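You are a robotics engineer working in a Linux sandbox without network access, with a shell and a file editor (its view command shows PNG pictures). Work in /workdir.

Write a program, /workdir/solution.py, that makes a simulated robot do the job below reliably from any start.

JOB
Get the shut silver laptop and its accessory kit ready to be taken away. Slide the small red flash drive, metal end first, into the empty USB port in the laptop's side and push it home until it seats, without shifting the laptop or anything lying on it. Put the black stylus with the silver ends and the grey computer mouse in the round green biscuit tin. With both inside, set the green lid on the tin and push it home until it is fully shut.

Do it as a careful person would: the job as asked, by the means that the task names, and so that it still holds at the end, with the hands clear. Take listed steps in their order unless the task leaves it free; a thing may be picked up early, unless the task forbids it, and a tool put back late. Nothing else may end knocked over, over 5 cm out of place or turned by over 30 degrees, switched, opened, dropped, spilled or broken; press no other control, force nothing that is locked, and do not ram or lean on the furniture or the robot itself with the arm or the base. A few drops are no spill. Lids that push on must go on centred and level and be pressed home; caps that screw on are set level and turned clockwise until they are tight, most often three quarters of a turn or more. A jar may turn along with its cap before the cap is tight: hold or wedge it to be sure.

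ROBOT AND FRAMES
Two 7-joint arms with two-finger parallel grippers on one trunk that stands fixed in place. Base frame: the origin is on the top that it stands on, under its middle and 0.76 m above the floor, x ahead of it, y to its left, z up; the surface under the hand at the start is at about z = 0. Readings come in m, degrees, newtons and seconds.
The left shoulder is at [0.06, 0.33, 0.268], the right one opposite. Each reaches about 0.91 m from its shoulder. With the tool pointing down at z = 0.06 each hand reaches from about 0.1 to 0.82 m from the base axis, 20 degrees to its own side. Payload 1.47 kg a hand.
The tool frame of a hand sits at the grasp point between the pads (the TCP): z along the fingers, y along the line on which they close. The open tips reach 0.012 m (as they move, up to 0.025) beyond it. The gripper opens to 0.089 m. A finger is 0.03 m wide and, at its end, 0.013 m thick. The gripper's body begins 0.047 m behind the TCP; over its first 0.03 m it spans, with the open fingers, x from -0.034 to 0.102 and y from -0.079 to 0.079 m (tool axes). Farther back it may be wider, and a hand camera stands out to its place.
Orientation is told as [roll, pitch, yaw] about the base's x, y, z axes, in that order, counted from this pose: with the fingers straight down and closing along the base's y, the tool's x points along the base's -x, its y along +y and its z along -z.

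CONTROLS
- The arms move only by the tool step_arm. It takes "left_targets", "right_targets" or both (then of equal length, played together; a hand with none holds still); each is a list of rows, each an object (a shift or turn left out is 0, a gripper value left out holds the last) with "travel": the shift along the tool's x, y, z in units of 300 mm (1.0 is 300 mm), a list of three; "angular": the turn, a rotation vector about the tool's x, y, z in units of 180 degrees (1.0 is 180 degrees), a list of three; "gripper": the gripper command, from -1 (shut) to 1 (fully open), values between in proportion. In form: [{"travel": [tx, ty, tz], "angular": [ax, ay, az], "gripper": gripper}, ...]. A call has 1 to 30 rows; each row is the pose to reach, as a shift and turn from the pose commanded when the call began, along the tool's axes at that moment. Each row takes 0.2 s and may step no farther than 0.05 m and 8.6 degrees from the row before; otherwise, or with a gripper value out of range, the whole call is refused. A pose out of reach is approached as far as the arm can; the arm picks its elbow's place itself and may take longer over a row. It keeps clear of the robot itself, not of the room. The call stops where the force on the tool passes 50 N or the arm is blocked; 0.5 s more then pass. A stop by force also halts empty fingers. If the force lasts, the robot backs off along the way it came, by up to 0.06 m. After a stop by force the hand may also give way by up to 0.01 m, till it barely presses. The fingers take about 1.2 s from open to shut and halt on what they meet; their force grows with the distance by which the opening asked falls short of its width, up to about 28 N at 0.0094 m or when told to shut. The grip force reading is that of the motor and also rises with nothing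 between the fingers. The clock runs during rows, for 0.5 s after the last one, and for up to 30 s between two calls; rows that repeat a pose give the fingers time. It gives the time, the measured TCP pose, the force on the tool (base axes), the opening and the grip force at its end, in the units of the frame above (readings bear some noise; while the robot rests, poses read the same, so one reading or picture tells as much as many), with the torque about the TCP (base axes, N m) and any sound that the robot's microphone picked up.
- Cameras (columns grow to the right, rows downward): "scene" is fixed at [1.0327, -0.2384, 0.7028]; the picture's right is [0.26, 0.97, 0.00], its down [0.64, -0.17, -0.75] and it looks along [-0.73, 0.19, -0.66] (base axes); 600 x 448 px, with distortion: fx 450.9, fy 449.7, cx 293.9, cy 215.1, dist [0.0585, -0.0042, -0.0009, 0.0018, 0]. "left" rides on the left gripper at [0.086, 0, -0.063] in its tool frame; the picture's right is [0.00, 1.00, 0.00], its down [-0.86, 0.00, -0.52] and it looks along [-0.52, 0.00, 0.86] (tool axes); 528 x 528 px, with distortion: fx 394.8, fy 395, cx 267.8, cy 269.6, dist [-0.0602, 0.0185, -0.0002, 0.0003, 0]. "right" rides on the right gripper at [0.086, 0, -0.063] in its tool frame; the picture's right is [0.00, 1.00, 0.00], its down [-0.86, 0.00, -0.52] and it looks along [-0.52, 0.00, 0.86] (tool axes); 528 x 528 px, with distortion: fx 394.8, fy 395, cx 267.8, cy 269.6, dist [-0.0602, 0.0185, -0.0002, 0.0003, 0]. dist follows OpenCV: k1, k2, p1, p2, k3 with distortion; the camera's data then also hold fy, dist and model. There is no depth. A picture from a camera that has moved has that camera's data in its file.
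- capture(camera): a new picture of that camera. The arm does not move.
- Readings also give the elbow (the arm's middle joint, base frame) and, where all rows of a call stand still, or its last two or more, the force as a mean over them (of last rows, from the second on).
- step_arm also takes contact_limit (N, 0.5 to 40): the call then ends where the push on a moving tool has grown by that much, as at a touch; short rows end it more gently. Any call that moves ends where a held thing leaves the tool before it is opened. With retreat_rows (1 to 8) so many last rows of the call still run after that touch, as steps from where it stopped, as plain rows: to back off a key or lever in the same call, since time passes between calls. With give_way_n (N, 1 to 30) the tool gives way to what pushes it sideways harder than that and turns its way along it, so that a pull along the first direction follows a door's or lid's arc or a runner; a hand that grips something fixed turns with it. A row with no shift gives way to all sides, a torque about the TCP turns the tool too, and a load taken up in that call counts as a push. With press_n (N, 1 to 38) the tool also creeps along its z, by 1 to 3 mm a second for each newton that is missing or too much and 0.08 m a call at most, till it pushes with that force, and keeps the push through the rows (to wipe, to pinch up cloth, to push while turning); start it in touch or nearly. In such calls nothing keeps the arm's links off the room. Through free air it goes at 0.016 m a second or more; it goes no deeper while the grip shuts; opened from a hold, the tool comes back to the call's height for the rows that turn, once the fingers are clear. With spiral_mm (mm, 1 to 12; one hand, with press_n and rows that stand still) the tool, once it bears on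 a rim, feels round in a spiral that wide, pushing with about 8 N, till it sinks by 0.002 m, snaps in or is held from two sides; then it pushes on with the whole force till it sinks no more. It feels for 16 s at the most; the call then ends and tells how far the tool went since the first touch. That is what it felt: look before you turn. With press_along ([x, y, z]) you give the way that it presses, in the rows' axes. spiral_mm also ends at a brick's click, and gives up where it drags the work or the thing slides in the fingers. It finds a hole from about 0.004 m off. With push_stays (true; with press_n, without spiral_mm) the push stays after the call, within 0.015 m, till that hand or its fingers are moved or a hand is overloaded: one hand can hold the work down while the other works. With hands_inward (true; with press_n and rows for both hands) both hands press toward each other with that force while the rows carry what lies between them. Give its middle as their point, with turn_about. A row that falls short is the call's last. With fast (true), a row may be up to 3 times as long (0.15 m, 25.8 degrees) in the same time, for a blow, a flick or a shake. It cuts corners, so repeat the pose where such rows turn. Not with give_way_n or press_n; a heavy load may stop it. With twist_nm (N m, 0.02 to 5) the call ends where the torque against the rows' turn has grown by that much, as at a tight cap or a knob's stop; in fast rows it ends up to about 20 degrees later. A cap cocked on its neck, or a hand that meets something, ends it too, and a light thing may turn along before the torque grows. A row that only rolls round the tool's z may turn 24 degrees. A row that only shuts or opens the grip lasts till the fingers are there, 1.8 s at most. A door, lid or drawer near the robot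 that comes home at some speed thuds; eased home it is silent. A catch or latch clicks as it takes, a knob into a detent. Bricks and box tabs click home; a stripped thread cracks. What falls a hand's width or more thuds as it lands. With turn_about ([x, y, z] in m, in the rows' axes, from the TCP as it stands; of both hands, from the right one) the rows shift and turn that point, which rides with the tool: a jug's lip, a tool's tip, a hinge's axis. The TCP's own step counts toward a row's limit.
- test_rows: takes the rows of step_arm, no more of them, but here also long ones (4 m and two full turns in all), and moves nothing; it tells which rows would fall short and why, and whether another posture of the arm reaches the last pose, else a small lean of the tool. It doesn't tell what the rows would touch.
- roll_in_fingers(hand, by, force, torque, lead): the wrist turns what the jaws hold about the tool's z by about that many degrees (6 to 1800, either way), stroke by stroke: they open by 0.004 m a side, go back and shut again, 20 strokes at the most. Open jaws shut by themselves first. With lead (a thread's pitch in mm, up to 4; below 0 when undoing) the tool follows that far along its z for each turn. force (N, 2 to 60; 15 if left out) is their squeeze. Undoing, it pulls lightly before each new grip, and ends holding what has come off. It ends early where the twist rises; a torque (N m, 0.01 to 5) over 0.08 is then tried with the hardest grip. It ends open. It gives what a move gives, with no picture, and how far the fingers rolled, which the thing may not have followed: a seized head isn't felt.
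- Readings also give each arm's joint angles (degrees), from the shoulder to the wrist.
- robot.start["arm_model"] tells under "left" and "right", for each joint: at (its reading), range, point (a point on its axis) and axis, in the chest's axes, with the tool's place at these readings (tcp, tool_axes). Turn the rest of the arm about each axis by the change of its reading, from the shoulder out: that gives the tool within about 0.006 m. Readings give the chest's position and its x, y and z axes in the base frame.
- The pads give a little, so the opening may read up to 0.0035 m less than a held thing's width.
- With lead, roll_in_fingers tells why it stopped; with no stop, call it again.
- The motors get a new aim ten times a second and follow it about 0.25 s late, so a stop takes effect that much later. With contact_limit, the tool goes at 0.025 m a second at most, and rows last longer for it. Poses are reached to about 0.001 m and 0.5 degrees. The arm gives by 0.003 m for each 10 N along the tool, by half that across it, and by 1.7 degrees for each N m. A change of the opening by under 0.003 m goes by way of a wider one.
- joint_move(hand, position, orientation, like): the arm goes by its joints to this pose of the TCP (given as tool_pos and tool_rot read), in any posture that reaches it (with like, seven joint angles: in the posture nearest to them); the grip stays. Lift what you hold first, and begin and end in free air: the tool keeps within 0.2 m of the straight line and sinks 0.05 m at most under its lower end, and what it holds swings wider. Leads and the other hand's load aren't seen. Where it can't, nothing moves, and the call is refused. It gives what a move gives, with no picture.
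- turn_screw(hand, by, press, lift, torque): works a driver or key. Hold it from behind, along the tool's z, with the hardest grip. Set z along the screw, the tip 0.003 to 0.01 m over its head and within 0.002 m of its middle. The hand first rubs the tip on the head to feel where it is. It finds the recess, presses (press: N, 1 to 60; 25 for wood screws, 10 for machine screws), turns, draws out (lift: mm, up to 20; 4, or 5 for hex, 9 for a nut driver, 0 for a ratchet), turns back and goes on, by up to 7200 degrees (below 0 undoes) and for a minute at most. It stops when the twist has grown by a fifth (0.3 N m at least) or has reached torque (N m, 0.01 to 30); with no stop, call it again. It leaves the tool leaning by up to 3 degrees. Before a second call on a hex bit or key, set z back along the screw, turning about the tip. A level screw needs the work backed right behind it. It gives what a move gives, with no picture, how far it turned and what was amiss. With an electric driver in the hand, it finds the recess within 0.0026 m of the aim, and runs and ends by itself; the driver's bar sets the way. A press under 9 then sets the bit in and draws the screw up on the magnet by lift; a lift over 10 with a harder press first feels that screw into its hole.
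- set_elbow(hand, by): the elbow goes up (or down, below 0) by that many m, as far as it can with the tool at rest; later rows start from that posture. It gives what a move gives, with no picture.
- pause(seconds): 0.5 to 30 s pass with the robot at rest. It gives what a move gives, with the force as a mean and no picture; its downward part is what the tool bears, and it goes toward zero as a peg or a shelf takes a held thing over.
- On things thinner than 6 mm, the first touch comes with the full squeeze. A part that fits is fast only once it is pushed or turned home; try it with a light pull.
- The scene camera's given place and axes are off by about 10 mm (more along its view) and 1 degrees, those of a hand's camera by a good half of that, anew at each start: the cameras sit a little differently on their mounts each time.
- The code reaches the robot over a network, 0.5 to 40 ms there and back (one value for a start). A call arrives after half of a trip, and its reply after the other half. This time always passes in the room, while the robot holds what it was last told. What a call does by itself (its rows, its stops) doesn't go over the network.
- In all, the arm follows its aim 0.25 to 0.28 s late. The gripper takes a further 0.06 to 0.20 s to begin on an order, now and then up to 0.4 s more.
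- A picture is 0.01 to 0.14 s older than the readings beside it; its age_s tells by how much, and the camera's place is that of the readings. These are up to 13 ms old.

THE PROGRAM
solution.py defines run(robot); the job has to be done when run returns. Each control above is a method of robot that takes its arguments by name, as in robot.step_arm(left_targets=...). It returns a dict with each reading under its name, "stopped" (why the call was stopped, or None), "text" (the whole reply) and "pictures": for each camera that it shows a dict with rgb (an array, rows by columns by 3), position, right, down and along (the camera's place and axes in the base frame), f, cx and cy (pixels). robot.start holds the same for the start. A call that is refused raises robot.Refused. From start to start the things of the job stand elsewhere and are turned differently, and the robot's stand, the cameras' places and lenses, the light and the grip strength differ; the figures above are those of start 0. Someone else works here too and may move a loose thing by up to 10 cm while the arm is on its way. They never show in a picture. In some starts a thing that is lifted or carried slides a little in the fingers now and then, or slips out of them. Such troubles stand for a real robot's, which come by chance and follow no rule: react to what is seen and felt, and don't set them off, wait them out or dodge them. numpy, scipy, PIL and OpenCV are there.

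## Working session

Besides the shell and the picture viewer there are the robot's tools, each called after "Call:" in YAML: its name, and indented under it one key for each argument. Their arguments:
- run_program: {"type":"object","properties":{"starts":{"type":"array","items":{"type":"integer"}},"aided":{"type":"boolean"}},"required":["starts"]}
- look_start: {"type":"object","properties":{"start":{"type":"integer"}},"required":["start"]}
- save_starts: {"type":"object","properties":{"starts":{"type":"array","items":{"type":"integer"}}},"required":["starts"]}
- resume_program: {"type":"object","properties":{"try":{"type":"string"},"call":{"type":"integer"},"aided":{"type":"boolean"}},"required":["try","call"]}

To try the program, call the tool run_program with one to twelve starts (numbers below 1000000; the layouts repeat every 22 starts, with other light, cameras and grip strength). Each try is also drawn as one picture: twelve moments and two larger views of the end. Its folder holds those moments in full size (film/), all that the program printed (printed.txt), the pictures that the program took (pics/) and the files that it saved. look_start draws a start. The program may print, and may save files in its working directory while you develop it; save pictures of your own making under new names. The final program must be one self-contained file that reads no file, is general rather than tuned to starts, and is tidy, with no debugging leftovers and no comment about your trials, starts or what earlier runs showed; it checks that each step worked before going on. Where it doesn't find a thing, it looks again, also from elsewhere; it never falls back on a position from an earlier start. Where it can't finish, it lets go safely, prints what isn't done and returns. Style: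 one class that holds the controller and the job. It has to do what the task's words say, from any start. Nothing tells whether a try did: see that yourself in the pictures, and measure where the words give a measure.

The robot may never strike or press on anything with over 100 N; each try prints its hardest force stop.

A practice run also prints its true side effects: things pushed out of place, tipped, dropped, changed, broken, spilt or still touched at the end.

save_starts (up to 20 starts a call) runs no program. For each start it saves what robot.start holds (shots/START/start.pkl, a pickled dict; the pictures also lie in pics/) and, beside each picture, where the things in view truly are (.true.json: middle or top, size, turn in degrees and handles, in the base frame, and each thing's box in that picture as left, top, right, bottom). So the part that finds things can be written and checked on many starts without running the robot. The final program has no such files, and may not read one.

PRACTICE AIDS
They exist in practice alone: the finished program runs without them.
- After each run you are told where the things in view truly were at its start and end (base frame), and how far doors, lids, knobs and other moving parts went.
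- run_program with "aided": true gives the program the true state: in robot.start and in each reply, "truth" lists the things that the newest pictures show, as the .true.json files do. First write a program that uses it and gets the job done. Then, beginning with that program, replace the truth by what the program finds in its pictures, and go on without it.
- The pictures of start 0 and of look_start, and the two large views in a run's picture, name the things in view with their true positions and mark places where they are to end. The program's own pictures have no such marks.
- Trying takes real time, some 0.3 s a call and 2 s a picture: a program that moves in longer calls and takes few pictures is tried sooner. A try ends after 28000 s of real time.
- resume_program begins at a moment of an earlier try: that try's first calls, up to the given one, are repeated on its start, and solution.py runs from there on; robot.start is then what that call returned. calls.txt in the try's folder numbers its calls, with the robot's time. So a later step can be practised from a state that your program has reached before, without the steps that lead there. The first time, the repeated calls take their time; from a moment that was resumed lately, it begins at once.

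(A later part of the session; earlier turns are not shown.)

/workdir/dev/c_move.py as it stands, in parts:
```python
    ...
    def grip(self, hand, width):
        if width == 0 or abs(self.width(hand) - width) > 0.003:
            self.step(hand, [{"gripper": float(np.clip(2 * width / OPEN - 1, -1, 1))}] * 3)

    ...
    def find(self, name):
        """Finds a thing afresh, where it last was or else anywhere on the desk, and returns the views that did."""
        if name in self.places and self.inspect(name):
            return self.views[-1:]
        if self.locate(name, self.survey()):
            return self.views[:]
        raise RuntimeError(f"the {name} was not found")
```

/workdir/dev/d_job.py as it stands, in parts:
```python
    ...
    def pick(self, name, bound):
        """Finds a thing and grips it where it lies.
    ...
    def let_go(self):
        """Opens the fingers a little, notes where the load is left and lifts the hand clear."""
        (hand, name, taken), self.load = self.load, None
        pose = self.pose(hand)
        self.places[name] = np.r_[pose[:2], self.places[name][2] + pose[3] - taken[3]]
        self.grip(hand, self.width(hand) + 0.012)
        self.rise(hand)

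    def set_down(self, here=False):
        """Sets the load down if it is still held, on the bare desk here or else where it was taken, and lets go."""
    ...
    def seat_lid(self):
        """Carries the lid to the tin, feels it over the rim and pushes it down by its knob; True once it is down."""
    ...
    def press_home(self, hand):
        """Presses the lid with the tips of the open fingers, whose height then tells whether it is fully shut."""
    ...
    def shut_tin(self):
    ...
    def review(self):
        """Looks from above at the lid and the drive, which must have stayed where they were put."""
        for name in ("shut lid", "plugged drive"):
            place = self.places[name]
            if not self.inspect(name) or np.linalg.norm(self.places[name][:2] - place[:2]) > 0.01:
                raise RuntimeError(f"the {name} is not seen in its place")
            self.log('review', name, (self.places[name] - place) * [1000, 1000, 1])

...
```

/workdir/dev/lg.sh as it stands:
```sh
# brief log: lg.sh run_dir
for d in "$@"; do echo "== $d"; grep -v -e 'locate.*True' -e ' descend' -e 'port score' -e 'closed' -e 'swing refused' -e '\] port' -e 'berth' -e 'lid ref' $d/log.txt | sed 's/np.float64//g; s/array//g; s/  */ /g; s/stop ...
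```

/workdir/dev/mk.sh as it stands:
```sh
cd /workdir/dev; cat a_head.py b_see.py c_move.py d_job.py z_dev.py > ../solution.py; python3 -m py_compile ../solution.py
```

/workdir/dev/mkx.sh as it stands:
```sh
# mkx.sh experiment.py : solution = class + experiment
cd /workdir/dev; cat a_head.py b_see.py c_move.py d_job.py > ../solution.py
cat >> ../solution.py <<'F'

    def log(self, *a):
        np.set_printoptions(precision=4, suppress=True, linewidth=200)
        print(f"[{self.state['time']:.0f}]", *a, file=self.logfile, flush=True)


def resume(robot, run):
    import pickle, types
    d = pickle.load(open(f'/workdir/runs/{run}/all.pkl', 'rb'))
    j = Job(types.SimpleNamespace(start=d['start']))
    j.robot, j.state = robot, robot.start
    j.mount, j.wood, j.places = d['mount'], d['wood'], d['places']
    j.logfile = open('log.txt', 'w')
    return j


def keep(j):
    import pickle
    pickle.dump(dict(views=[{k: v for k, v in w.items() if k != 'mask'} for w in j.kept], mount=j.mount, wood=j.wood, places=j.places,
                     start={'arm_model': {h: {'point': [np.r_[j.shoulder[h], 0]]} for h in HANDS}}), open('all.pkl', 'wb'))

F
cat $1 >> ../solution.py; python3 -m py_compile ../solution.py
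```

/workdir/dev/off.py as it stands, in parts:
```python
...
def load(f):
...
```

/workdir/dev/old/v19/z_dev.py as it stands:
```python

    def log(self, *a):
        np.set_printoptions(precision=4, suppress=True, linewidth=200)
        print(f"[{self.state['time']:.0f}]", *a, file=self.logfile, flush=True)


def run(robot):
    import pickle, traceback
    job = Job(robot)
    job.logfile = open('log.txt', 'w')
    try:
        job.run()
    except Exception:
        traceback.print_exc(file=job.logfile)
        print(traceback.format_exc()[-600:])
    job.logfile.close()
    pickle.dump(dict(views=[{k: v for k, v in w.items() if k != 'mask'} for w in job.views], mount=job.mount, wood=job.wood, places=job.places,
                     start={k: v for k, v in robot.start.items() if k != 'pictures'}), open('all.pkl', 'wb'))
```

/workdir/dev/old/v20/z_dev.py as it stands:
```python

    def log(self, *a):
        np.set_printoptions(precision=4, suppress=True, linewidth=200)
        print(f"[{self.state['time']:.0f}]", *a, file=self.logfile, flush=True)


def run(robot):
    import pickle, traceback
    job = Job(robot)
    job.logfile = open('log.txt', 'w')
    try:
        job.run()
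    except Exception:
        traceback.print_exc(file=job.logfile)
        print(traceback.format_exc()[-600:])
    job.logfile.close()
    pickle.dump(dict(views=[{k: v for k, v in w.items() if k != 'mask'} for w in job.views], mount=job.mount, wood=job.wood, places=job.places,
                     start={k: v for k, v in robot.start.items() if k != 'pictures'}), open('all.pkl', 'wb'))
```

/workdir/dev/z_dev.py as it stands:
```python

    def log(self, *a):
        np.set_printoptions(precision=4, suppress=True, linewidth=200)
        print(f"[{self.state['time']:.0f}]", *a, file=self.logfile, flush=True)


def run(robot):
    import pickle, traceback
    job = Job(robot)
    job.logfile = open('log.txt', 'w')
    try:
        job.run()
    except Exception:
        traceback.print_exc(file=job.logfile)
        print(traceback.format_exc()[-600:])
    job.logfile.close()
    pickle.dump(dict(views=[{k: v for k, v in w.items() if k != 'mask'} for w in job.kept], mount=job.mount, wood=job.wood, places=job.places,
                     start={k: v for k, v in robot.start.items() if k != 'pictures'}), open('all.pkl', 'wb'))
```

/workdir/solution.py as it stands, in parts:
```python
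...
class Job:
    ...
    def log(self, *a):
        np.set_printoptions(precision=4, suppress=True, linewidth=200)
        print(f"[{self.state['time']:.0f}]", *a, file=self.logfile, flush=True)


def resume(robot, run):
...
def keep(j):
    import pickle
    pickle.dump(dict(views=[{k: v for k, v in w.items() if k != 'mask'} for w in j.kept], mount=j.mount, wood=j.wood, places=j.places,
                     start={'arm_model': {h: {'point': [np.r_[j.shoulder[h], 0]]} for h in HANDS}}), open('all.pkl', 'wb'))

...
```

Call:
resume_program:
  try: "035_start1060"
  call: 172

```text
start 1060: the program ran to its end; ended at 556 s after 131 calls; force stops 0; side effects: none; picture: runs/037_start1060/film.png
truly, at the start (base frame, m): stylus middle [0.343, 0.005, 0.005], turned -88.0 degrees; tin top [0.208, -0.008, 0.004], turned 83.0 degrees; computer mouse middle [0.455, -0.281, 0.019], turned -98.0 degrees; biscuit tin middle [0.208, -0.008, 0.043], turned 83.0 degrees; kitchen scale tare button middle [0.503, 0.135, 0.06], slid to -0.0 (shut 0.0, open 0.002); kitchen scale middle [0.589, 0.19, 0.053], turned -90.0 degrees; notebook middle [0.59, 0.19, 0.037], turned 0.0 degrees; laptop lid middle [0.548, 0.15, 0.014], turned to -0.0 degrees (shut 0.0, open 105.0); notebook middle [0.59, 0.19, 0.025], turned 0.0 degrees; laptop middle [0.55, 0.15, 0.007], turned -85.0 degrees; flash drive middle [0.486, -0.12, 0.004], turned -90.0 degrees; lid middle [0.28, 0.31, 0.017], turned -90.0 degrees; memory card middle [0.342, -0.315, 0.001], turned -20.0 degrees; mug middle [0.48, -0.41, 0.053], turned 115.0 degrees; stylus stand middle [0.575, -0.31, 0.025], turned -90.0 degrees; pencil middle [0.669, -0.344, 0.089], turned -9.0 degrees
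truly, at the end (base frame, m): biscuit tin middle [0.208, -0.009, 0.043], turned 83.0 degrees; flash drive middle [0.653, -0.018, 0.009], turned 5.0 degrees; memory card middle [0.625, -0.002, 0.009], turned 5.0 degrees; kitchen scale tare button middle [0.503, 0.135, 0.06], slid to -0.0 (shut 0.0, open 0.002); kitchen scale middle [0.589, 0.19, 0.053], turned -90.0 degrees; laptop lid middle [0.548, 0.15, 0.014], turned to -0.0 degrees (shut 0.0, open 105.0); notebook middle [0.59, 0.19, 0.037], turned 0.0 degrees; laptop middle [0.55, 0.15, 0.007], turned -85.0 degrees; notebook middle [0.59, 0.19, 0.025], turned 0.0 degrees; pencil middle [0.669, -0.344, 0.089], turned -9.0 degrees; pen middle [0.719, -0.328, 0.075], turned -132.0 degrees; marker pen middle [0.697, -0.333, 0.072], turned 37.0 degrees; power bank middle [0.315, 0.77, 0.012], turned -90.0 degrees; pencil middle [0.732, -0.355, 0.089], turned 170.0 degrees; stylus stand middle [0.575, -0.31, 0.025], turned -90.0 degrees; pen middle [0.683, -0.372, 0.075], turned 49.0 degrees
truly, parts that move: kitchen scale tare button slides from 0 (shut) to 2 (open) mm: -0 at the start, -0 to -0 on the way, -0 at the end; laptop lid turns from 0 (shut) to 105 (open) degrees: -0 at the start, -0 to -0 on the way, -0 at the end; kitchen timer dial turns from 0 (shut) to 355 (open) degrees: 0 at the start, 0 to 0 on the way, 0 at the end
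```

```bash
cd /workdir; sh dev/lg.sh runs/037_start1060
```

```text
== runs/037_start1060
[375] approach lid left (0, 180, 0, 0) ((0.0), (0.0), (0.161), 0) [ 5. -53. 0. 151. 0. 82. 5.]
[394] stop left [ 0.2579 0.026 0.1286 -179.9 0.2 -0.2 ] TOUCH
[395] stop left [ 0.2581 0.0259 0.1281 -179.8 0.3 -0.4 ] TOUCH
[395] lid lowered [ 0.0002 -0.0012 0.013 0.1 -0.1 -0.2 ] False
[412] pressed [ 0.2584 0.0269 0.1266 179. 0. -0.8 ] None [[0.17, 0.45, 6.74], [0.0001, 0.0007, -0.0009]]
[412] lid pushed [ 0.0005 -0.0002 0.0115 -1.1 -0.4 -0.6 ] False
[415] stop left [ 0.2578 0.0266 0.1278 -180. 0.6 0.1 ] TOUCH
[415] lid lowered [-0.0001 -0.0005 0.0127 -0.1 0.2 0.3 ] False
[432] pressed [ 0.2624 0.0301 0.1267 178.7 0.2 -0.3 ] None [[0.27, 0.41, 6.75], [0.0045, 0.0035, -0.001]]
[432] lid pushed [ 0.0045 0.003 0.0116 -1.4 -0.2 -0.1 ] False
[434] stop left [ 0.2579 0.0278 0.1276 -179.6 0.4 0. ] TOUCH
[434] lid lowered [-0. 0.0007 0.0125 0.3 0. 0.2 ] False
[452] pressed [ 0.2604 0.0212 0.1267 179.8 0.5 -0.3 ] None [[0.4, 0.52, 6.63], [0.0017, -0.0059, -0.0004]]
[452] lid pushed [ 0.0025 -0.0059 0.0116 -0.3 0.1 -0.1 ] False
[454] stop left [ 0.2568 0.027 0.1274 -179.8 0.5 0.1 ] TOUCH
[455] stop left [ 0.2569 0.0269 0.1274 -179.8 0.4 0. ] TOUCH
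[455] lid lowered [-0.001 -0.0002 0.0123 0.1 0. 0.2 ] False
[472] pressed [ 0.2615 0.0309 0.1258 179.3 -0.1 -0.5 ] None [[-0.04, 0.44, 6.67], [0.0043, 0.0038, -0.0014]]
[472] lid pushed [ 0.0036 0.0038 0.0107 -0.8 -0.5 -0.3 ] False
[472] ok False
[472] set down lid True 0.021
[482] stop left [ 0.281 0.3103 0.0493 -180. 1. 0.3 ] TOUCH
[483] stop left [ 0.2812 0.3102 0.0496 -180. 0.6 0.1 ] TOUCH
[509] approach lid left (0, 180, 0, 0) ((0.0), (0.0), (0.161), 0) [ 4. -54. 1. 151. 1. 82. 4.]
[529] lid lowered [-0.0003 -0.0017 0.0051 -0.1 0. 0.1 ] False
[531] pressed [ 0.2081 -0.0089 0.1151 -179.9 0.1 0.2 ] snap [[-3.37, 5.65, 11.64]]
[531] lid pushed [ 0.0002 -0.0017 -0.0002 0. 0.1 0.2 ] True
[534] stop left [ 0.2084 -0.0094 0.1129 -179.9 0. 0.1 ] TOUCH
[534] lid felt 0.0011
[536] pressed [ 0.2082 -0.0102 0.1121 -179.9 0.1 0.3 ] None [[-2.13, 3.14, 14.96]]
[536] lid pressed 0.0003
[547] review shut lid [-0.3587 -1.7905 0. ]
[556] review plugged drive [-0.0839 -0.1502 0.0336]
```

```bash
cd /workdir; for d in runs/0{1,2,3}*; do [ -f $d/log.txt ] && awk -v d=$d '/\] approach/{n=$3} /closed/{c=$0} /left the tool/{print substr(d,6), n, $1, $3, $0}' $d/log.txt | sed 's/stopped in row.*//; s/  */ /g' | awk '{$5="";$6="";$7="";print}' ; done | sort -k2,2 | cut -c1-110; echo; grep -h 'set down.*False' runs/0{1,2,3}*/log.txt | awk '{print $4}' | sort | uniq -c
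```

```text
017_start51 lid [397] [    0.0006 -0.0016 0.0112 0.8 -0.4 2. ] snap
024_start93 lid [380] left    [ 0.3179 0.2325 0.174 -179.9 -0.1 0.1 ]
024_start94 lid [331] left    [ 0.3189 0.4517 0.1752 -150.1 0.3 0. ]
025_start102 lid [298] left    [ 0.3224 0.3504 0.1748 -149.9 -0.1 0.3 ]
025_start102 lid [336] left    [ 0.3175 0.3596 0.1755 -150.1 -0.1 0.1 ]
025_start95 lid [349] left    [ 0.2317 0.3582 0.0712 -179.7 -12. 0.3 ]
028_start114 lid [348] left    [ 0.285 0.2944 0.1748 -179.8 0.5 0. ]
028_start125 lid [363] left    [ 0.2357 0.2572 0.0825 150.1 -11.8 0.1 ]
029_start1021 lid [363] left    [ 0.267 0.2723 0.176 179.8 -11.8 0.4 ]
030_start1048 lid [313] left    [ 0.3274 0.337 0.1734 -150.3 -0.1 0.4 ]
030_start1049 lid [354] left    [ 0.2515 0.194 0.1755 149.8 -12.3 0.2 ]
034_start1072 lid [332] left    [ 0.2822 0.3037 0.1757 -180. 0.2 0. ]
017_start45 mouse [398] right    [ 0.1913 -0.5107 0.1638 -11.6 11.9 0.3 ]
024_start103 mouse [283] left    [ 0.089 -0.1354 0.165 82.8 11.4 0. ]
024_start93 mouse [289] right    [ 0.3705 -0.18 0.1639 -156.1 12.4 0.4 ]
024_start99 mouse [243] left    [ 0.1212 -0.1744 0.1652 164.7 12.3 0. ]
024_start99 mouse [290] left    [ 0.2181 -0.0529 0.1632 -162.1 12.1 0. ]
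028_start117 mouse [280] left    [ 0.0209 -0.189 0.1594 157.4 24.9 -0.5 ]
028_start122 mouse [272] right    [ 0.0895 -0.4963 0.1641 -60.5 34.8 0.5 ]
029_start1020 mouse [462] right    [ 0.2491 0.026 0.1109 -151.2 35.1 -0.6 ]
030_start1047 mouse [237] left    [ 0.2022 -0.1599 0.1658 34. 32.8 0.4 ]
018_start70 stylus [285] left    [ 0.1876 0.0335 0.145 61.3 13. -11.8 ]

     11 lid
      8 mouse
      1 stylus
```

```bash
cd /workdir; awk '$2>318 && $2<343' runs/035_start1060/calls.txt; cd dev; cat > x2.py <<'E'
def run(robot):
    j = resume(robot, '035_start1060')
    j.places['lid'] = np.array([0.2807, 0.3097, 0.0])
    j.find('tin')
    j.pick('lid', j.places['tin'])
    hand = j.load.hand
    plain = j.lower
    def lower(hand, goal, force=3.0):
        j.lower = plain
        j.grip(hand, 0.03); j.grip(hand, 0.0)
        return plain(hand, goal, force)
    j.lower = lower
    try:
        ok = j.seat_lid() and j.press_home(j.load.hand)
        j.log('ok', ok)
        if not ok:
            j.set_down(); j.find('tin'); j.shut_tin()
        else:
            j.places['shut lid'] = j.places['tin']; j.let_go()
        j.review()
    except RuntimeError as e:
        j.log('TROUBLE', e)
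    keep(j)
E
sh mkx.sh x2.py
```

```text
184 319.8 s joint_move
185 319.8 s test_rows
186 321.3 s step_arm
187 322.3 s pause
188 322.3 s capture
189 326.7 s step_arm
190 328.4 s step_arm
191 330.1 s step_arm
192 330.1 s test_rows
193 334.4 s step_arm
194 335.2 s step_arm
195 337.9 s step_arm
196 340.1 s step_arm
197 342.3 s step_arm
```

Call:
resume_program:
  try: "035_start1060"
  call: 172

```text
start 1060: the program ran to its end; ended at 395 s after 45 calls; force stops 0; side effects: none; picture: runs/038_start1060/film.png
truly, at the start (base frame, m): stylus middle [0.343, 0.005, 0.005], turned -88.0 degrees; tin top [0.208, -0.008, 0.004], turned 83.0 degrees; computer mouse middle [0.455, -0.281, 0.019], turned -98.0 degrees; biscuit tin middle [0.208, -0.008, 0.043], turned 83.0 degrees; kitchen scale tare button middle [0.503, 0.135, 0.06], slid to -0.0 (shut 0.0, open 0.002); kitchen scale middle [0.589, 0.19, 0.053], turned -90.0 degrees; notebook middle [0.59, 0.19, 0.037], turned 0.0 degrees; laptop lid middle [0.548, 0.15, 0.014], turned to -0.0 degrees (shut 0.0, open 105.0); notebook middle [0.59, 0.19, 0.025], turned 0.0 degrees; laptop middle [0.55, 0.15, 0.007], turned -85.0 degrees; flash drive middle [0.486, -0.12, 0.004], turned -90.0 degrees; lid middle [0.28, 0.31, 0.017], turned -90.0 degrees; memory card middle [0.342, -0.315, 0.001], turned -20.0 degrees; mug middle [0.48, -0.41, 0.053], turned 115.0 degrees; stylus stand middle [0.575, -0.31, 0.025], turned -90.0 degrees; pencil middle [0.669, -0.344, 0.089], turned -9.0 degrees
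truly, at the end (base frame, m): biscuit tin middle [0.209, -0.008, 0.043], turned 83.0 degrees; memory card middle [0.625, -0.002, 0.009], turned 5.0 degrees; flash drive middle [0.653, -0.018, 0.009], turned 5.0 degrees; kitchen scale tare button middle [0.503, 0.135, 0.06], slid to -0.0 (shut 0.0, open 0.002); kitchen scale middle [0.589, 0.19, 0.053], turned -90.0 degrees; laptop lid middle [0.548, 0.15, 0.014], turned to -0.0 degrees (shut 0.0, open 105.0); notebook middle [0.59, 0.19, 0.037], turned 0.0 degrees; laptop middle [0.55, 0.15, 0.007], turned -85.0 degrees; notebook middle [0.59, 0.19, 0.025], turned 0.0 degrees; pencil middle [0.669, -0.344, 0.089], turned -9.0 degrees; pen middle [0.719, -0.328, 0.075], turned -132.0 degrees; marker pen middle [0.697, -0.333, 0.072], turned 37.0 degrees; power bank middle [0.315, 0.77, 0.012], turned -90.0 degrees; pencil middle [0.732, -0.355, 0.089], turned 170.0 degrees; stylus stand middle [0.575, -0.31, 0.025], turned -90.0 degrees; pen middle [0.683, -0.372, 0.075], turned 49.0 degrees
truly, parts that move: kitchen scale tare button slides from 0 (shut) to 2 (open) mm: -0 at the start, -0 to -0 on the way, -0 at the end; laptop lid turns from 0 (shut) to 105 (open) degrees: -0 at the start, -0 to -0 on the way, -0 at the end
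```

```bash
cd /workdir; sh dev/lg.sh runs/038_start1060
```

```text
== runs/038_start1060
[327] approach lid left (0, 180, 0, 0) ((0.0), (0.0), (0.161), 0) [ 5. -53. 0. 151. 0. 83. 5.]
[349] stop left [ 0.2083 -0.0082 0.1301 179.6 0.4 0. ] TOUCH
[350] stop left [ 0.2083 -0.0083 0.1296 179.6 0.4 0.1 ] TOUCH
[350] lid lowered [-0.0002 -0.0004 0.0152 0. 0.3 0.1 ] True
[367] pressed [ 0.2131 -0.0065 0.1292 179.5 0.1 0.2 ] None [[-3.0, 1.43, 8.03], [0.0047, 0.0021, 0.0]]
[367] lid pushed [ 0.0046 0.0014 0.0148 -0.1 0. 0.2 ] True
[372] stop left [ 0.2141 -0.0066 0.113 179.6 0. 0.3 ] TOUCH
[372] lid felt 0.0011
[374] pressed [ 0.2143 -0.008 0.1122 179.5 0. 0.5 ] None [[-4.06, 3.59, 15.16]]
[374] lid pressed 0.0003
[374] ok True
[386] review shut lid [ 0.4935 -0.5254 0. ]
[395] review plugged drive [-0.0921 -0.0655 -0.0518]
```

```bash
cd /workdir; sh dev/mk.sh
```

```text
(no output)
```

Call:
run_program:
  starts: [1078,1079,1080,1081,1082,1083,1084,1085,1086,1087,1088]

```text
start 1078: the program ran to its end; ended at 314 s after 183 calls; force stops 0; side effects: none; picture: runs/039_start1078/film.png
truly, at the start (base frame, m): stylus middle [0.601, -0.249, 0.005], turned -160.0 degrees; tin top [0.293, -0.083, 0.004], turned -11.0 degrees; computer mouse middle [0.079, -0.16, 0.019], turned 124.0 degrees; biscuit tin middle [0.293, -0.083, 0.043], turned -11.0 degrees; kitchen scale tare button middle [0.503, 0.035, 0.06], slid to -0.0 (shut 0.0, open 0.002); flash drive middle [0.486, -0.22, 0.004], turned -90.0 degrees; memory card middle [0.342, -0.415, 0.001], turned -20.0 degrees; pencil middle [0.669, -0.444, 0.089], turned -9.0 degrees; mug middle [0.48, -0.51, 0.053], turned 115.0 degrees; stylus stand middle [0.575, -0.41, 0.025],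 turned -90.0 degrees; lid middle [0.28, 0.21, 0.017], turned -90.0 degrees; kitchen scale middle [0.589, 0.09, 0.053], turned -90.0 degrees; laptop lid middle [0.548, 0.05, 0.014], turned to -0.0 degrees (shut 0.0, open 105.0); pen middle [0.683, -0.472, 0.075], turned 49.0 degrees; marker pen middle [0.697, -0.433, 0.072], turned 37.0 degrees; notebook middle [0.59, 0.09, 0.037], turned 0.0 degrees
truly, at the end (base frame, m): biscuit tin middle [0.293, -0.083, 0.043], turned -11.0 degrees; memory card middle [0.625, -0.102, 0.009], turned 5.0 degrees; flash drive middle [0.654, -0.118, 0.009], turned 5.0 degrees; kitchen scale tare button middle [0.503, 0.035, 0.06], slid to -0.0 (shut 0.0, open 0.002); kitchen scale middle [0.589, 0.09, 0.053], turned -90.0 degrees; laptop lid middle [0.548, 0.05, 0.014], turned to -0.0 degrees (shut 0.0, open 105.0); notebook middle [0.59, 0.09, 0.037], turned 0.0 degrees; laptop middle [0.55, 0.05, 0.007], turned -85.0 degrees; notebook middle [0.59, 0.09, 0.025], turned 0.0 degrees; pencil middle [0.669, -0.444, 0.089], turned -9.0 degrees; pen middle [0.719, -0.428, 0.075], turned -132.0 degrees; marker pen middle [0.697, -0.433, 0.072], turned 37.0 degrees; lid middle [0.293, -0.083, 0.088], turned -90.0 degrees; power bank middle [0.315, 0.67, 0.012], turned -90.0 degrees; stylus stand middle [0.575, -0.41, 0.025], turned -90.0 degrees; pencil middle [0.732, -0.455, 0.089], turned 170.0 degrees
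truly, parts that move: kitchen scale tare button slides from 0 (shut) to 2 (open) mm: -0 at the start, -0 to -0 on the way, -0 at the end; laptop lid turns from 0 (shut) to 105 (open) degrees: -0 at the start, -0 to -0 on the way, -0 at the end; kitchen timer dial turns from 0 (shut) to 355 (open) degrees: 0 at the start, 0 to 0 on the way, 0 at the end
The drive is plugged in, and the tin is shut with the stylus and the mouse inside.

start 1079: the program ran to its end; ended at 449 s after 280 calls; force stops 0; side effects: none; picture: runs/039_start1079/film.png
truly, at the start (base frame, m): stylus middle [0.42, -0.522, 0.005], turned -180.0 degrees; tin top [0.191, -0.124, 0.004], turned -167.0 degrees; computer mouse middle [0.165, -0.528, 0.019], turned -109.0 degrees; biscuit tin middle [0.191, -0.124, 0.043], turned -167.0 degrees; kitchen scale tare button middle [0.503, -0.065, 0.06], slid to -0.0 (shut 0.0, open 0.002); kitchen scale middle [0.589, -0.01, 0.053], turned -90.0 degrees; notebook middle [0.59, -0.01, 0.037], turned 0.0 degrees; laptop lid middle [0.548, -0.05, 0.014], turned to -0.0 degrees (shut 0.0, open 105.0); notebook middle [0.59, -0.01, 0.025], turned 0.0 degrees; laptop middle [0.55, -0.05, 0.007], turned -85.0 degrees; memory card middle [0.342, -0.515, 0.001], turned -20.0 degrees; mug middle [0.48, -0.61, 0.053], turned 115.0 degrees; flash drive middle [0.486, -0.32, 0.004], turned -90.0 degrees; stylus stand middle [0.575, -0.51, 0.025], turned -90.0 degrees; pencil middle [0.669, -0.544, 0.089], turned -9.0 degrees; lid middle [0.28, 0.11, 0.017], turned -90.0 degrees
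truly, at the end (base frame, m): biscuit tin middle [0.191, -0.125, 0.043], turned -168.0 degrees; memory card middle [0.625, -0.202, 0.009], turned 5.0 degrees; flash drive middle [0.653, -0.218, 0.009], turned 5.0 degrees; kitchen scale tare button middle [0.503, -0.065, 0.06], slid to -0.0 (shut 0.0, open 0.002); kitchen scale middle [0.589, -0.01, 0.053], turned -90.0 degrees; laptop lid middle [0.548, -0.05, 0.014], turned to -0.0 degrees (shut 0.0, open 105.0); notebook middle [0.59, -0.01, 0.037], turned 0.0 degrees; folded glasses middle [0.228, 0.67, 0.021], turned -86.0 degrees; laptop middle [0.55, -0.05, 0.007], turned -85.0 degrees; notebook middle [0.59, -0.01, 0.025], turned 0.0 degrees; glasses case middle [0.28, 0.85, 0.02], turned -80.0 degrees; pencil middle [0.669, -0.544, 0.089], turned -9.0 degrees; pen middle [0.719, -0.528, 0.075], turned -132.0 degrees; marker pen middle [0.697, -0.533, 0.072], turned 37.0 degrees; stylus stand middle [0.575, -0.51, 0.025], turned -90.0 degrees; pencil middle [0.732, -0.555, 0.089], turned 170.0 degrees
truly, parts that move: kitchen scale tare button slides from 0 (shut) to 2 (open) mm: -0 at the start, -0 to -0 on the way, -0 at the end; laptop lid turns from 0 (shut) to 105 (open) degrees: -0 at the start, -0 to -0 on the way, -0 at the end
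The drive is plugged in, and the tin is shut with the stylus and the mouse inside.

start 1080: the program ran to its end; ended at 351 s after 208 calls; force stops 0; side effects: none; picture: runs/039_start1080/film.png
truly, at the start (base frame, m): stylus middle [0.438, -0.164, 0.005], turned 97.0 degrees; tin top [0.281, 0.082, 0.004], turned -87.0 degrees; computer mouse middle [0.087, -0.175, 0.019], turned 151.0 degrees; biscuit tin middle [0.281, 0.082, 0.043], turned -87.0 degrees; kitchen scale tare button middle [0.503, 0.235, 0.06], slid to -0.0 (shut 0.0, open 0.002); memory card middle [0.342, -0.215, 0.001], turned -20.0 degrees; kitchen scale middle [0.589, 0.29, 0.053], turned -90.0 degrees; laptop lid middle [0.548, 0.25, 0.014], turned to -0.0 degrees (shut 0.0, open 105.0); notebook middle [0.59, 0.29, 0.037], turned 0.0 degrees; mug middle [0.48, -0.31, 0.053], turned 115.0 degrees; lid middle [0.28, 0.41, 0.017], turned -90.0 degrees; laptop middle [0.55, 0.25, 0.007], turned -85.0 degrees; notebook middle [0.59, 0.29, 0.025], turned 0.0 degrees; flash drive middle [0.486, -0.02, 0.004], turned -90.0 degrees; stylus middle [0.262, -0.31, 0.005], turned -82.0 degrees; stylus stand middle [0.575, -0.21, 0.025], turned -90.0 degrees
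truly, at the end (base frame, m): biscuit tin middle [0.281, 0.081, 0.043], turned -87.0 degrees; memory card middle [0.625, 0.098, 0.009], turned 5.0 degrees; flash drive middle [0.654, 0.082, 0.009], turned 5.0 degrees; kitchen scale tare button middle [0.503, 0.235, 0.06], slid to -0.0 (shut 0.0, open 0.002); kitchen scale middle [0.589, 0.29, 0.053], turned -90.0 degrees; notebook middle [0.59, 0.29, 0.037], turned 0.0 degrees; laptop lid middle [0.548, 0.25, 0.014], turned to -0.0 degrees (shut 0.0, open 105.0); laptop middle [0.55, 0.25, 0.007], turned -85.0 degrees; notebook middle [0.59, 0.29, 0.025], turned 0.0 degrees; lid middle [0.281, 0.081, 0.088], turned -92.0 degrees; pencil middle [0.669, -0.244, 0.089], turned -9.0 degrees; pen middle [0.719, -0.228, 0.075], turned -132.0 degrees; marker pen middle [0.697, -0.233, 0.072], turned 37.0 degrees; stylus stand middle [0.575, -0.21, 0.025], turned -90.0 degrees; pencil middle [0.732, -0.255, 0.089], turned 170.0 degrees; pen middle [0.683, -0.272, 0.075], turned 49.0 degrees
truly, parts that move: kitchen scale tare button slides from 0 (shut) to 2 (open) mm: -0 at the start, -0 to -0 on the way, -0 at the end; laptop lid turns from 0 (shut) to 105 (open) degrees: -0 at the start, -0 to -0 on the way, -0 at the end; kitchen timer dial turns from 0 (shut) to 355 (open) degrees: 0 at the start, 0 to 0 on the way, 0 at the end
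The drive is plugged in, and the tin is shut with the stylus and the mouse inside.

start 1081: the program ran to its end; ended at 311 s after 183 calls; force stops 0; side effects: none; picture: runs/039_start1081/film.png
truly, at the start (base frame, m): stylus middle [0.544, 0.03, 0.005], turned 7.0 degrees; tin top [0.238, -0.015, 0.004], turned -93.0 degrees; computer mouse middle [0.154, -0.195, 0.019], turned 127.0 degrees; biscuit tin middle [0.238, -0.015, 0.043], turned -93.0 degrees; kitchen scale tare button middle [0.503, 0.235, 0.06], slid to -0.0 (shut 0.0, open 0.002); memory card middle [0.342, -0.215, 0.001], turned -20.0 degrees; mug middle [0.48, -0.31, 0.053], turned 115.0 degrees; flash drive middle [0.486, -0.02, 0.004], turned -90.0 degrees; kitchen scale middle [0.589, 0.29, 0.053], turned -90.0 degrees; lid middle [0.28, 0.41, 0.017], turned -90.0 degrees; laptop lid middle [0.548, 0.25, 0.014], turned to -0.0 degrees (shut 0.0, open 105.0); stylus middle [0.262, -0.31, 0.005], turned -82.0 degrees; stylus stand middle [0.575, -0.21, 0.025], turned -90.0 degrees; notebook middle [0.59, 0.29, 0.037], turned 0.0 degrees; pencil middle [0.669, -0.244, 0.089], turned -9.0 degrees; laptop middle [0.55, 0.25, 0.007], turned -85.0 degrees
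truly, at the end (base frame, m): biscuit tin middle [0.238, -0.015, 0.043], turned -93.0 degrees; memory card middle [0.625, 0.098, 0.009], turned 5.0 degrees; flash drive middle [0.654, 0.082, 0.009], turned 5.0 degrees; kitchen scale tare button middle [0.503, 0.235, 0.06], slid to -0.0 (shut 0.0, open 0.002); kitchen scale middle [0.589, 0.29, 0.053], turned -90.0 degrees; notebook middle [0.59, 0.29, 0.037], turned 0.0 degrees; laptop lid middle [0.548, 0.25, 0.014], turned to -0.0 degrees (shut 0.0, open 105.0); laptop middle [0.55, 0.25, 0.007], turned -85.0 degrees; notebook middle [0.59, 0.29, 0.025], turned 0.0 degrees; pencil middle [0.669, -0.244, 0.089], turned -9.0 degrees; pen middle [0.719, -0.228, 0.075], turned -132.0 degrees; marker pen middle [0.697, -0.233, 0.072], turned 37.0 degrees; stylus stand middle [0.575, -0.21, 0.025], turned -90.0 degrees; pen middle [0.683, -0.272, 0.075], turned 49.0 degrees; pen pot middle [0.7, -0.25, 0.049], turned -70.0 degrees; lid middle [0.238, -0.015, 0.088], turned -90.0 degrees
truly, parts that move: kitchen scale tare button slides from 0 (shut) to 2 (open) mm: -0 at the start, -0 to -0 on the way, -0 at the end; laptop lid turns from 0 (shut) to 105 (open) degrees: -0 at the start, -0 to -0 on the way, -0 at the end; kitchen timer dial turns from 0 (shut) to 355 (open) degrees: 0 at the start, 0 to 0 on the way, 0 at the end
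The drive is plugged in, and the tin is shut with the stylus and the mouse inside.

start 1082: the program ran to its end; ended at 330 s after 181 calls; force stops 0; side effects: none; picture: runs/039_start1082/film.png
truly, at the start (base frame, m): stylus middle [0.343, 0.005, 0.005], turned -88.0 degrees; tin top [0.208, -0.008, 0.004], turned 83.0 degrees; computer mouse middle [0.455, -0.281, 0.019], turned -98.0 degrees; biscuit tin middle [0.208, -0.008, 0.043], turned 83.0 degrees; kitchen scale tare button middle [0.503, 0.135, 0.06], slid to -0.0 (shut 0.0, open 0.002); lid middle [0.28, 0.31, 0.017], turned -90.0 degrees; kitchen scale middle [0.589, 0.19, 0.053], turned -90.0 degrees; laptop lid middle [0.548, 0.15, 0.014], turned to -0.0 degrees (shut 0.0, open 105.0); notebook middle [0.59, 0.19, 0.037], turned 0.0 degrees; flash drive middle [0.486, -0.12, 0.004], turned -90.0 degrees; laptop middle [0.55, 0.15, 0.007], turned -85.0 degrees; notebook middle [0.59, 0.19, 0.025], turned 0.0 degrees; memory card middle [0.342, -0.315, 0.001], turned -20.0 degrees; mug middle [0.48, -0.41, 0.053], turned 115.0 degrees; stylus stand middle [0.575, -0.31, 0.025], turned -90.0 degrees; memory card middle [0.625, -0.002, 0.009], turned 5.0 degrees
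truly, at the end (base frame, m): biscuit tin middle [0.208, -0.009, 0.043], turned 83.0 degrees; memory card middle [0.625, -0.002, 0.009], turned 5.0 degrees; flash drive middle [0.653, -0.018, 0.009], turned 5.0 degrees; kitchen scale tare button middle [0.503, 0.135, 0.06], slid to -0.0 (shut 0.0, open 0.002); kitchen scale middle [0.589, 0.19, 0.053], turned -90.0 degrees; laptop lid middle [0.548, 0.15, 0.014], turned to -0.0 degrees (shut 0.0, open 105.0); notebook middle [0.59, 0.19, 0.037], turned 0.0 degrees; laptop middle [0.55, 0.15, 0.007], turned -85.0 degrees; notebook middle [0.59, 0.19, 0.025], turned 0.0 degrees; stylus stand middle [0.575, -0.31, 0.025], turned -90.0 degrees; pen pot middle [0.7, -0.35, 0.049], turned -70.0 degrees
truly, parts that move: kitchen scale tare button slides from 0 (shut) to 2 (open) mm: -0 at the start, -0 to -0 on the way, -0 at the end; laptop lid turns from 0 (shut) to 105 (open) degrees: -0 at the start, -0 to -0 on the way, -0 at the end; kitchen timer dial turns from 0 (shut) to 355 (open) degrees: 0 at the start, 0 to 0 on the way, 0 at the end
The drive is plugged in, and the tin is shut with the stylus and the mouse inside.

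start 1083: the program ran to its end; ended at 373 s after 217 calls; force stops 0; side effects: none; picture: runs/039_start1083/film.png
truly, at the start (base frame, m): stylus middle [0.162, -0.213, 0.005], turned -109.0 degrees; tin top [0.298, 0.012, 0.004], turned 174.0 degrees; computer mouse middle [0.373, -0.189, 0.019], turned -67.0 degrees; biscuit tin middle [0.298, 0.012, 0.043], turned 174.0 degrees; kitchen scale tare button middle [0.503, 0.135, 0.06], slid to -0.0 (shut 0.0, open 0.002); flash drive middle [0.486, -0.12, 0.004], turned -90.0 degrees; memory card middle [0.342, -0.315, 0.001], turned -20.0 degrees; mug middle [0.48, -0.41, 0.053], turned 115.0 degrees; stylus stand middle [0.575, -0.31, 0.025], turned -90.0 degrees; kitchen scale middle [0.589, 0.19, 0.053], turned -90.0 degrees; pencil middle [0.669, -0.344, 0.089], turned -9.0 degrees; laptop lid middle [0.548, 0.15, 0.014], turned to -0.0 degrees (shut 0.0, open 105.0); notebook middle [0.59, 0.19, 0.037], turned 0.0 degrees; laptop middle [0.55, 0.15, 0.007], turned -85.0 degrees; lid middle [0.28, 0.31, 0.017], turned -90.0 degrees; coaster middle [0.487, -0.426, 0.003], turned -90.0 degrees
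truly, at the end (base frame, m): biscuit tin middle [0.299, 0.012, 0.043], turned 174.0 degrees; memory card middle [0.625, -0.002, 0.009], turned 5.0 degrees; flash drive middle [0.654, -0.018, 0.009], turned 5.0 degrees; kitchen scale tare button middle [0.503, 0.135, 0.06], slid to -0.0 (shut 0.0, open 0.002); kitchen scale middle [0.589, 0.19, 0.053], turned -90.0 degrees; laptop lid middle [0.548, 0.15, 0.014], turned to -0.0 degrees (shut 0.0, open 105.0); notebook middle [0.59, 0.19, 0.037], turned 0.0 degrees; laptop middle [0.55, 0.15, 0.007], turned -85.0 degrees; notebook middle [0.59, 0.19, 0.025], turned 0.0 degrees; pencil middle [0.669, -0.344, 0.089], turned -9.0 degrees; pen middle [0.719, -0.328, 0.075], turned -132.0 degrees; marker pen middle [0.697, -0.333, 0.072], turned 37.0 degrees; lid middle [0.299, 0.012, 0.088], turned -90.0 degrees; stylus stand middle [0.575, -0.31, 0.025], turned -90.0 degrees; pen middle [0.683, -0.372, 0.075], turned 49.0 degrees; pen middle [0.709, -0.376, 0.075], turned 111.0 degrees
truly, parts that move: kitchen scale tare button slides from 0 (shut) to 2 (open) mm: -0 at the start, -0 to -0 on the way, -0 at the end; laptop lid turns from 0 (shut) to 105 (open) degrees: -0 at the start, -0 to -0 on the way, -0 at the end; kitchen timer dial turns from 0 (shut) to 355 (open) degrees: 0 at the start, 0 to 0 on the way, 0 at the end
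The drive is plugged in, and the tin is shut with the stylus and the mouse inside.

start 1084: the program ran to its end; ended at 336 s after 192 calls; force stops 0; side effects: none; picture: runs/039_start1084/film.png
truly, at the start (base frame, m): stylus middle [0.576, -0.01, 0.005], turned -29.0 degrees; computer mouse middle [0.169, -0.222, 0.019], turned -21.0 degrees; biscuit tin middle [0.278, 0.163, 0.043], turned -90.0 degrees; kitchen scale tare button middle [0.503, 0.335, 0.06], slid to -0.0 (shut 0.0, open 0.002); pencil middle [0.669, -0.144, 0.089], turned -9.0 degrees; kitchen scale middle [0.589, 0.39, 0.053], turned -90.0 degrees; stylus stand middle [0.575, -0.11, 0.025], turned -90.0 degrees; mug middle [0.48, -0.21, 0.053], turned 115.0 degrees; pen middle [0.683, -0.172, 0.075], turned 49.0 degrees; flash drive middle [0.486, 0.08, 0.004], turned -90.0 degrees; marker pen middle [0.697, -0.133, 0.072], turned 37.0 degrees; notebook middle [0.59, 0.39, 0.037], turned 0.0 degrees; pen middle [0.719, -0.128, 0.075], turned -132.0 degrees; pencil middle [0.732, -0.155, 0.089], turned 170.0 degrees; notebook middle [0.59, 0.39, 0.025], turned 0.0 degrees; laptop lid middle [0.548, 0.35, 0.014], turned to -0.0 degrees (shut 0.0, open 105.0)
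truly, at the end (base frame, m): biscuit tin middle [0.278, 0.163, 0.043], turned -90.0 degrees; memory card middle [0.625, 0.198, 0.009], turned 5.0 degrees; flash drive middle [0.654, 0.182, 0.009], turned 5.0 degrees; kitchen scale tare button middle [0.503, 0.335, 0.06], slid to -0.0 (shut 0.0, open 0.002); kitchen scale middle [0.589, 0.39, 0.053], turned -90.0 degrees; notebook middle [0.59, 0.39, 0.037], turned 0.0 degrees; laptop lid middle [0.548, 0.35, 0.014], turned to -0.0 degrees (shut 0.0, open 105.0); laptop middle [0.55, 0.35, 0.007], turned -85.0 degrees; notebook middle [0.59, 0.39, 0.025], turned 0.0 degrees; lid middle [0.278, 0.163, 0.088], turned -90.0 degrees; pencil middle [0.669, -0.144, 0.089], turned -9.0 degrees; pen middle [0.719, -0.128, 0.075], turned -132.0 degrees; marker pen middle [0.697, -0.133, 0.072], turned 37.0 degrees; stylus stand middle [0.575, -0.11, 0.025], turned -90.0 degrees; pencil middle [0.732, -0.155, 0.089], turned 170.0 degrees; pen middle [0.683, -0.172, 0.075], turned 49.0 degrees
truly, parts that move: kitchen scale tare button slides from 0 (shut) to 2 (open) mm: -0 at the start, -0 to -0 on the way, -0 at the end; laptop lid turns from 0 (shut) to 105 (open) degrees: -0 at the start, -0 to -0 on the way, -0 at the end; kitchen timer dial turns from 0 (shut) to 355 (open) degrees: 0 at the start, 0 to 0 on the way, 0 at the end
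The drive is plugged in, and the tin is shut with the stylus and the mouse inside.

start 1085: the program ran to its end; ended at 480 s after 298 calls; force stops 0; side effects: none; picture: runs/039_start1085/film.png
truly, at the start (base frame, m): stylus middle [0.523, -0.15, 0.005], turned -39.0 degrees; tin top [0.24, 0.078, 0.004], turned 101.0 degrees; computer mouse middle [0.032, -0.205, 0.019], turned 70.0 degrees; biscuit tin middle [0.24, 0.078, 0.043], turned 101.0 degrees; kitchen scale tare button middle [0.453, 0.185, 0.06], slid to -0.0 (shut 0.0, open 0.002); flash drive middle [0.436, -0.07, 0.004], turned -90.0 degrees; kitchen scale middle [0.539, 0.24, 0.053], turned -90.0 degrees; notebook middle [0.54, 0.24, 0.037], turned 0.0 degrees; laptop lid middle [0.498, 0.2, 0.014], turned to -0.0 degrees (shut 0.0, open 105.0); notebook middle [0.54, 0.24, 0.025], turned 0.0 degrees; laptop middle [0.5, 0.2, 0.007], turned -85.0 degrees; memory card middle [0.292, -0.265, 0.001], turned -20.0 degrees; stylus stand middle [0.525, -0.26, 0.025], turned -90.0 degrees; pencil middle [0.619, -0.294, 0.089], turned -9.0 degrees; mug middle [0.43, -0.36, 0.053], turned 115.0 degrees; lid middle [0.23, 0.36, 0.017], turned -90.0 degrees
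truly, at the end (base frame, m): biscuit tin middle [0.24, 0.076, 0.043], turned 102.0 degrees; memory card middle [0.575, 0.048, 0.009], turned 5.0 degrees; flash drive middle [0.604, 0.032, 0.009], turned 5.0 degrees; kitchen scale tare button middle [0.453, 0.185, 0.06], slid to -0.0 (shut 0.0, open 0.002); kitchen scale middle [0.539, 0.24, 0.053], turned -90.0 degrees; notebook middle [0.54, 0.24, 0.037], turned 0.0 degrees; laptop lid middle [0.498, 0.2, 0.014], turned to -0.0 degrees (shut 0.0, open 105.0); laptop middle [0.5, 0.2, 0.007], turned -85.0 degrees; notebook middle [0.54, 0.24, 0.025], turned 0.0 degrees; lid middle [0.24, 0.076, 0.088], turned -86.0 degrees; pencil middle [0.619, -0.294, 0.089], turned -9.0 degrees; pen middle [0.669, -0.278, 0.075], turned -132.0 degrees; marker pen middle [0.647, -0.283, 0.072], turned 37.0 degrees; stylus stand middle [0.525, -0.26, 0.025], turned -90.0 degrees; pen middle [0.633, -0.322, 0.075], turned 49.0 degrees; pen pot middle [0.65, -0.299, 0.049], turned -70.0 degrees
truly, parts that move: kitchen scale tare button slides from 0 (shut) to 2 (open) mm: -0 at the start, -0 to -0 on the way, -0 at the end; laptop lid turns from 0 (shut) to 105 (open) degrees: -0 at the start, -0 to -0 on the way, -0 at the end; kitchen timer dial turns from 0 (shut) to 355 (open) degrees: 0 at the start, 0 to 0 on the way, 0 at the end
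The drive is plugged in, and the tin is shut with the stylus and the mouse inside.

start 1086: the program ran to its end; ended at 411 s after 246 calls; force stops 0; side effects: none; picture: runs/039_start1086/film.png
truly, at the start (base frame, m): stylus middle [0.64, -0.207, 0.005], turned 19.0 degrees; tin top [0.212, 0.019, 0.004], turned 166.0 degrees; computer mouse middle [0.198, -0.255, 0.019], turned -29.0 degrees; biscuit tin middle [0.212, 0.019, 0.043], turned 166.0 degrees; kitchen scale tare button middle [0.503, 0.085, 0.06], slid to -0.0 (shut 0.0, open 0.002); memory card middle [0.342, -0.365, 0.001], turned -20.0 degrees; flash drive middle [0.486, -0.17, 0.004], turned -90.0 degrees; mug middle [0.48, -0.46, 0.053], turned 115.0 degrees; kitchen scale middle [0.589, 0.14, 0.053], turned -90.0 degrees; laptop lid middle [0.548, 0.1, 0.014], turned to -0.0 degrees (shut 0.0, open 105.0); notebook middle [0.59, 0.14, 0.037], turned 0.0 degrees; lid middle [0.28, 0.26, 0.017], turned -90.0 degrees; stylus stand middle [0.575, -0.36, 0.025], turned -90.0 degrees; notebook middle [0.59, 0.14, 0.025], turned 0.0 degrees; pencil middle [0.669, -0.394, 0.089], turned -9.0 degrees; laptop middle [0.55, 0.1, 0.007], turned -85.0 degrees
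truly, at the end (base frame, m): biscuit tin middle [0.211, 0.019, 0.043], turned 166.0 degrees; memory card middle [0.625, -0.052, 0.009], turned 5.0 degrees; flash drive middle [0.654, -0.068, 0.009], turned 5.0 degrees; kitchen scale tare button middle [0.503, 0.085, 0.06], slid to -0.0 (shut 0.0, open 0.002); kitchen scale middle [0.589, 0.14, 0.053], turned -90.0 degrees; laptop lid middle [0.548, 0.1, 0.014], turned to -0.0 degrees (shut 0.0, open 105.0); notebook middle [0.59, 0.14, 0.037], turned 0.0 degrees; laptop middle [0.55, 0.1, 0.007], turned -85.0 degrees; notebook middle [0.59, 0.14, 0.025], turned 0.0 degrees; pencil middle [0.669, -0.394, 0.089], turned -9.0 degrees; marker pen middle [0.697, -0.383, 0.072], turned 37.0 degrees; stylus stand middle [0.575, -0.36, 0.025], turned -90.0 degrees; pen pot middle [0.7, -0.4, 0.049], turned -70.0 degrees
truly, parts that move: kitchen scale tare button slides from 0 (shut) to 2 (open) mm: -0 at the start, -0 to -0 on the way, -0 at the end; laptop lid turns from 0 (shut) to 105 (open) degrees: -0 at the start, -0 to -0 on the way, -0 at the end; kitchen timer dial turns from 0 (shut) to 355 (open) degrees: 0 at the start, 0 to 0 on the way, 0 at the end
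The drive is plugged in, and the tin is shut with the stylus and the mouse inside.

start 1087: the program ran to its end; ended at 473 s after 281 calls; force stops 0; side effects: none; picture: runs/039_start1087/film.png
truly, at the start (base frame, m): stylus middle [0.576, -0.193, 0.005], turned -48.0 degrees; tin top [0.204, 0.061, 0.004], turned -114.0 degrees; computer mouse middle [0.073, -0.194, 0.019], turned 179.0 degrees; biscuit tin middle [0.204, 0.061, 0.043], turned -114.0 degrees; kitchen scale tare button middle [0.453, 0.135, 0.06], slid to -0.0 (shut 0.0, open 0.002); pencil middle [0.619, -0.344, 0.089], turned -9.0 degrees; flash drive middle [0.436, -0.12, 0.004], turned -90.0 degrees; mug middle [0.43, -0.41, 0.053], turned 115.0 degrees; stylus stand middle [0.525, -0.31, 0.025], turned -90.0 degrees; memory card middle [0.292, -0.315, 0.001], turned -20.0 degrees; kitchen scale middle [0.539, 0.19, 0.053], turned -90.0 degrees; pen middle [0.633, -0.372, 0.075], turned 49.0 degrees; marker pen middle [0.647, -0.333, 0.072], turned 37.0 degrees; pen middle [0.669, -0.328, 0.075], turned -132.0 degrees; notebook middle [0.54, 0.19, 0.037], turned 0.0 degrees; laptop lid middle [0.498, 0.15, 0.014], turned to -0.0 degrees (shut 0.0, open 105.0)
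truly, at the end (base frame, m): biscuit tin middle [0.204, 0.06, 0.043], turned -114.0 degrees; flash drive middle [0.604, -0.018, 0.009], turned 5.0 degrees; memory card middle [0.575, -0.002, 0.009], turned 5.0 degrees; kitchen scale tare button middle [0.453, 0.135, 0.06], slid to -0.0 (shut 0.0, open 0.002); kitchen scale middle [0.539, 0.19, 0.053], turned -90.0 degrees; laptop lid middle [0.498, 0.15, 0.014], turned to -0.0 degrees (shut 0.0, open 105.0); notebook middle [0.54, 0.19, 0.037], turned 0.0 degrees; laptop middle [0.5, 0.15, 0.007], turned -85.0 degrees; pencil middle [0.619, -0.344, 0.089], turned -9.0 degrees; notebook middle [0.54, 0.19, 0.025], turned 0.0 degrees; pen middle [0.669, -0.328, 0.075], turned -132.0 degrees; marker pen middle [0.647, -0.333, 0.072], turned 37.0 degrees; pencil middle [0.682, -0.355, 0.089], turned 170.0 degrees; stylus stand middle [0.525, -0.31, 0.025], turned -90.0 degrees; pen middle [0.633, -0.372, 0.075], turned 49.0 degrees; pen middle [0.659, -0.376, 0.075], turned 111.0 degrees
truly, parts that move: kitchen scale tare button slides from 0 (shut) to 2 (open) mm: -0 at the start, -0 to -0 on the way, -0 at the end; laptop lid turns from 0 (shut) to 105 (open) degrees: -0 at the start, -0 to -0 on the way, -0 at the end; kitchen timer dial turns from 0 (shut) to 355 (open) degrees: 0 at the start, 0 to 0 on the way, 0 at the end
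The drive is plugged in, and the tin is shut with the stylus and the mouse inside.

start 1088: the program ran to its end; ended at 333 s after 184 calls; force stops 0; side effects: none; picture: runs/039_start1088/film.png
truly, at the start (base frame, m): stylus middle [0.399, -0.213, 0.005], turned -11.0 degrees; tin top [0.18, -0.001, 0.004], turned -87.0 degrees; computer mouse middle [0.072, -0.189, 0.019], turned 112.0 degrees; biscuit tin middle [0.18, -0.001, 0.043], turned -87.0 degrees; kitchen scale tare button middle [0.503, 0.135, 0.06], slid to -0.0 (shut 0.0, open 0.002); flash drive middle [0.486, -0.12, 0.004], turned -90.0 degrees; kitchen scale middle [0.589, 0.19, 0.053], turned -90.0 degrees; notebook middle [0.59, 0.19, 0.037], turned 0.0 degrees; laptop lid middle [0.548, 0.15, 0.014], turned to -0.0 degrees (shut 0.0, open 105.0); notebook middle [0.59, 0.19, 0.025], turned 0.0 degrees; memory card middle [0.342, -0.315, 0.001], turned -20.0 degrees; laptop middle [0.55, 0.15, 0.007], turned -85.0 degrees; stylus stand middle [0.575, -0.31, 0.025], turned -90.0 degrees; mug middle [0.48, -0.41, 0.053], turned 115.0 degrees; lid middle [0.28, 0.31, 0.017], turned -90.0 degrees; pencil middle [0.669, -0.344, 0.089], turned -9.0 degrees
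truly, at the end (base frame, m): biscuit tin middle [0.18, -0.001, 0.043], turned -87.0 degrees; memory card middle [0.625, -0.002, 0.009], turned 5.0 degrees; flash drive middle [0.654, -0.018, 0.009], turned 5.0 degrees; kitchen scale tare button middle [0.503, 0.135, 0.06], slid to -0.0 (shut 0.0, open 0.002); kitchen scale middle [0.589, 0.19, 0.053], turned -90.0 degrees; laptop lid middle [0.548, 0.15, 0.014], turned to -0.0 degrees (shut 0.0, open 105.0); notebook middle [0.59, 0.19, 0.037], turned 0.0 degrees; laptop middle [0.55, 0.15, 0.007], turned -85.0 degrees; notebook middle [0.59, 0.19, 0.025], turned 0.0 degrees; pencil middle [0.669, -0.344, 0.089], turned -9.0 degrees; pen middle [0.719, -0.328, 0.075], turned -132.0 degrees; marker pen middle [0.697, -0.333, 0.072], turned 37.0 degrees; power bank middle [0.315, 0.77, 0.012], turned -90.0 degrees; pencil middle [0.732, -0.355, 0.089], turned 170.0 degrees; stylus stand middle [0.575, -0.31, 0.025], turned -90.0 degrees; pen middle [0.683, -0.372, 0.075], turned 49.0 degrees
truly, parts that move: kitchen scale tare button slides from 0 (shut) to 2 (open) mm: -0 at the start, -0 to -0 on the way, -0 at the end; laptop lid turns from 0 (shut) to 105 (open) degrees: -0 at the start, -0 to -0 on the way, -0 at the end; kitchen timer dial turns from 0 (shut) to 355 (open) degrees: 0 at the start, 0 to 0 on the way, 0 at the end
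The drive is plugged in, and the tin is shut with the stylus and the mouse inside.
```

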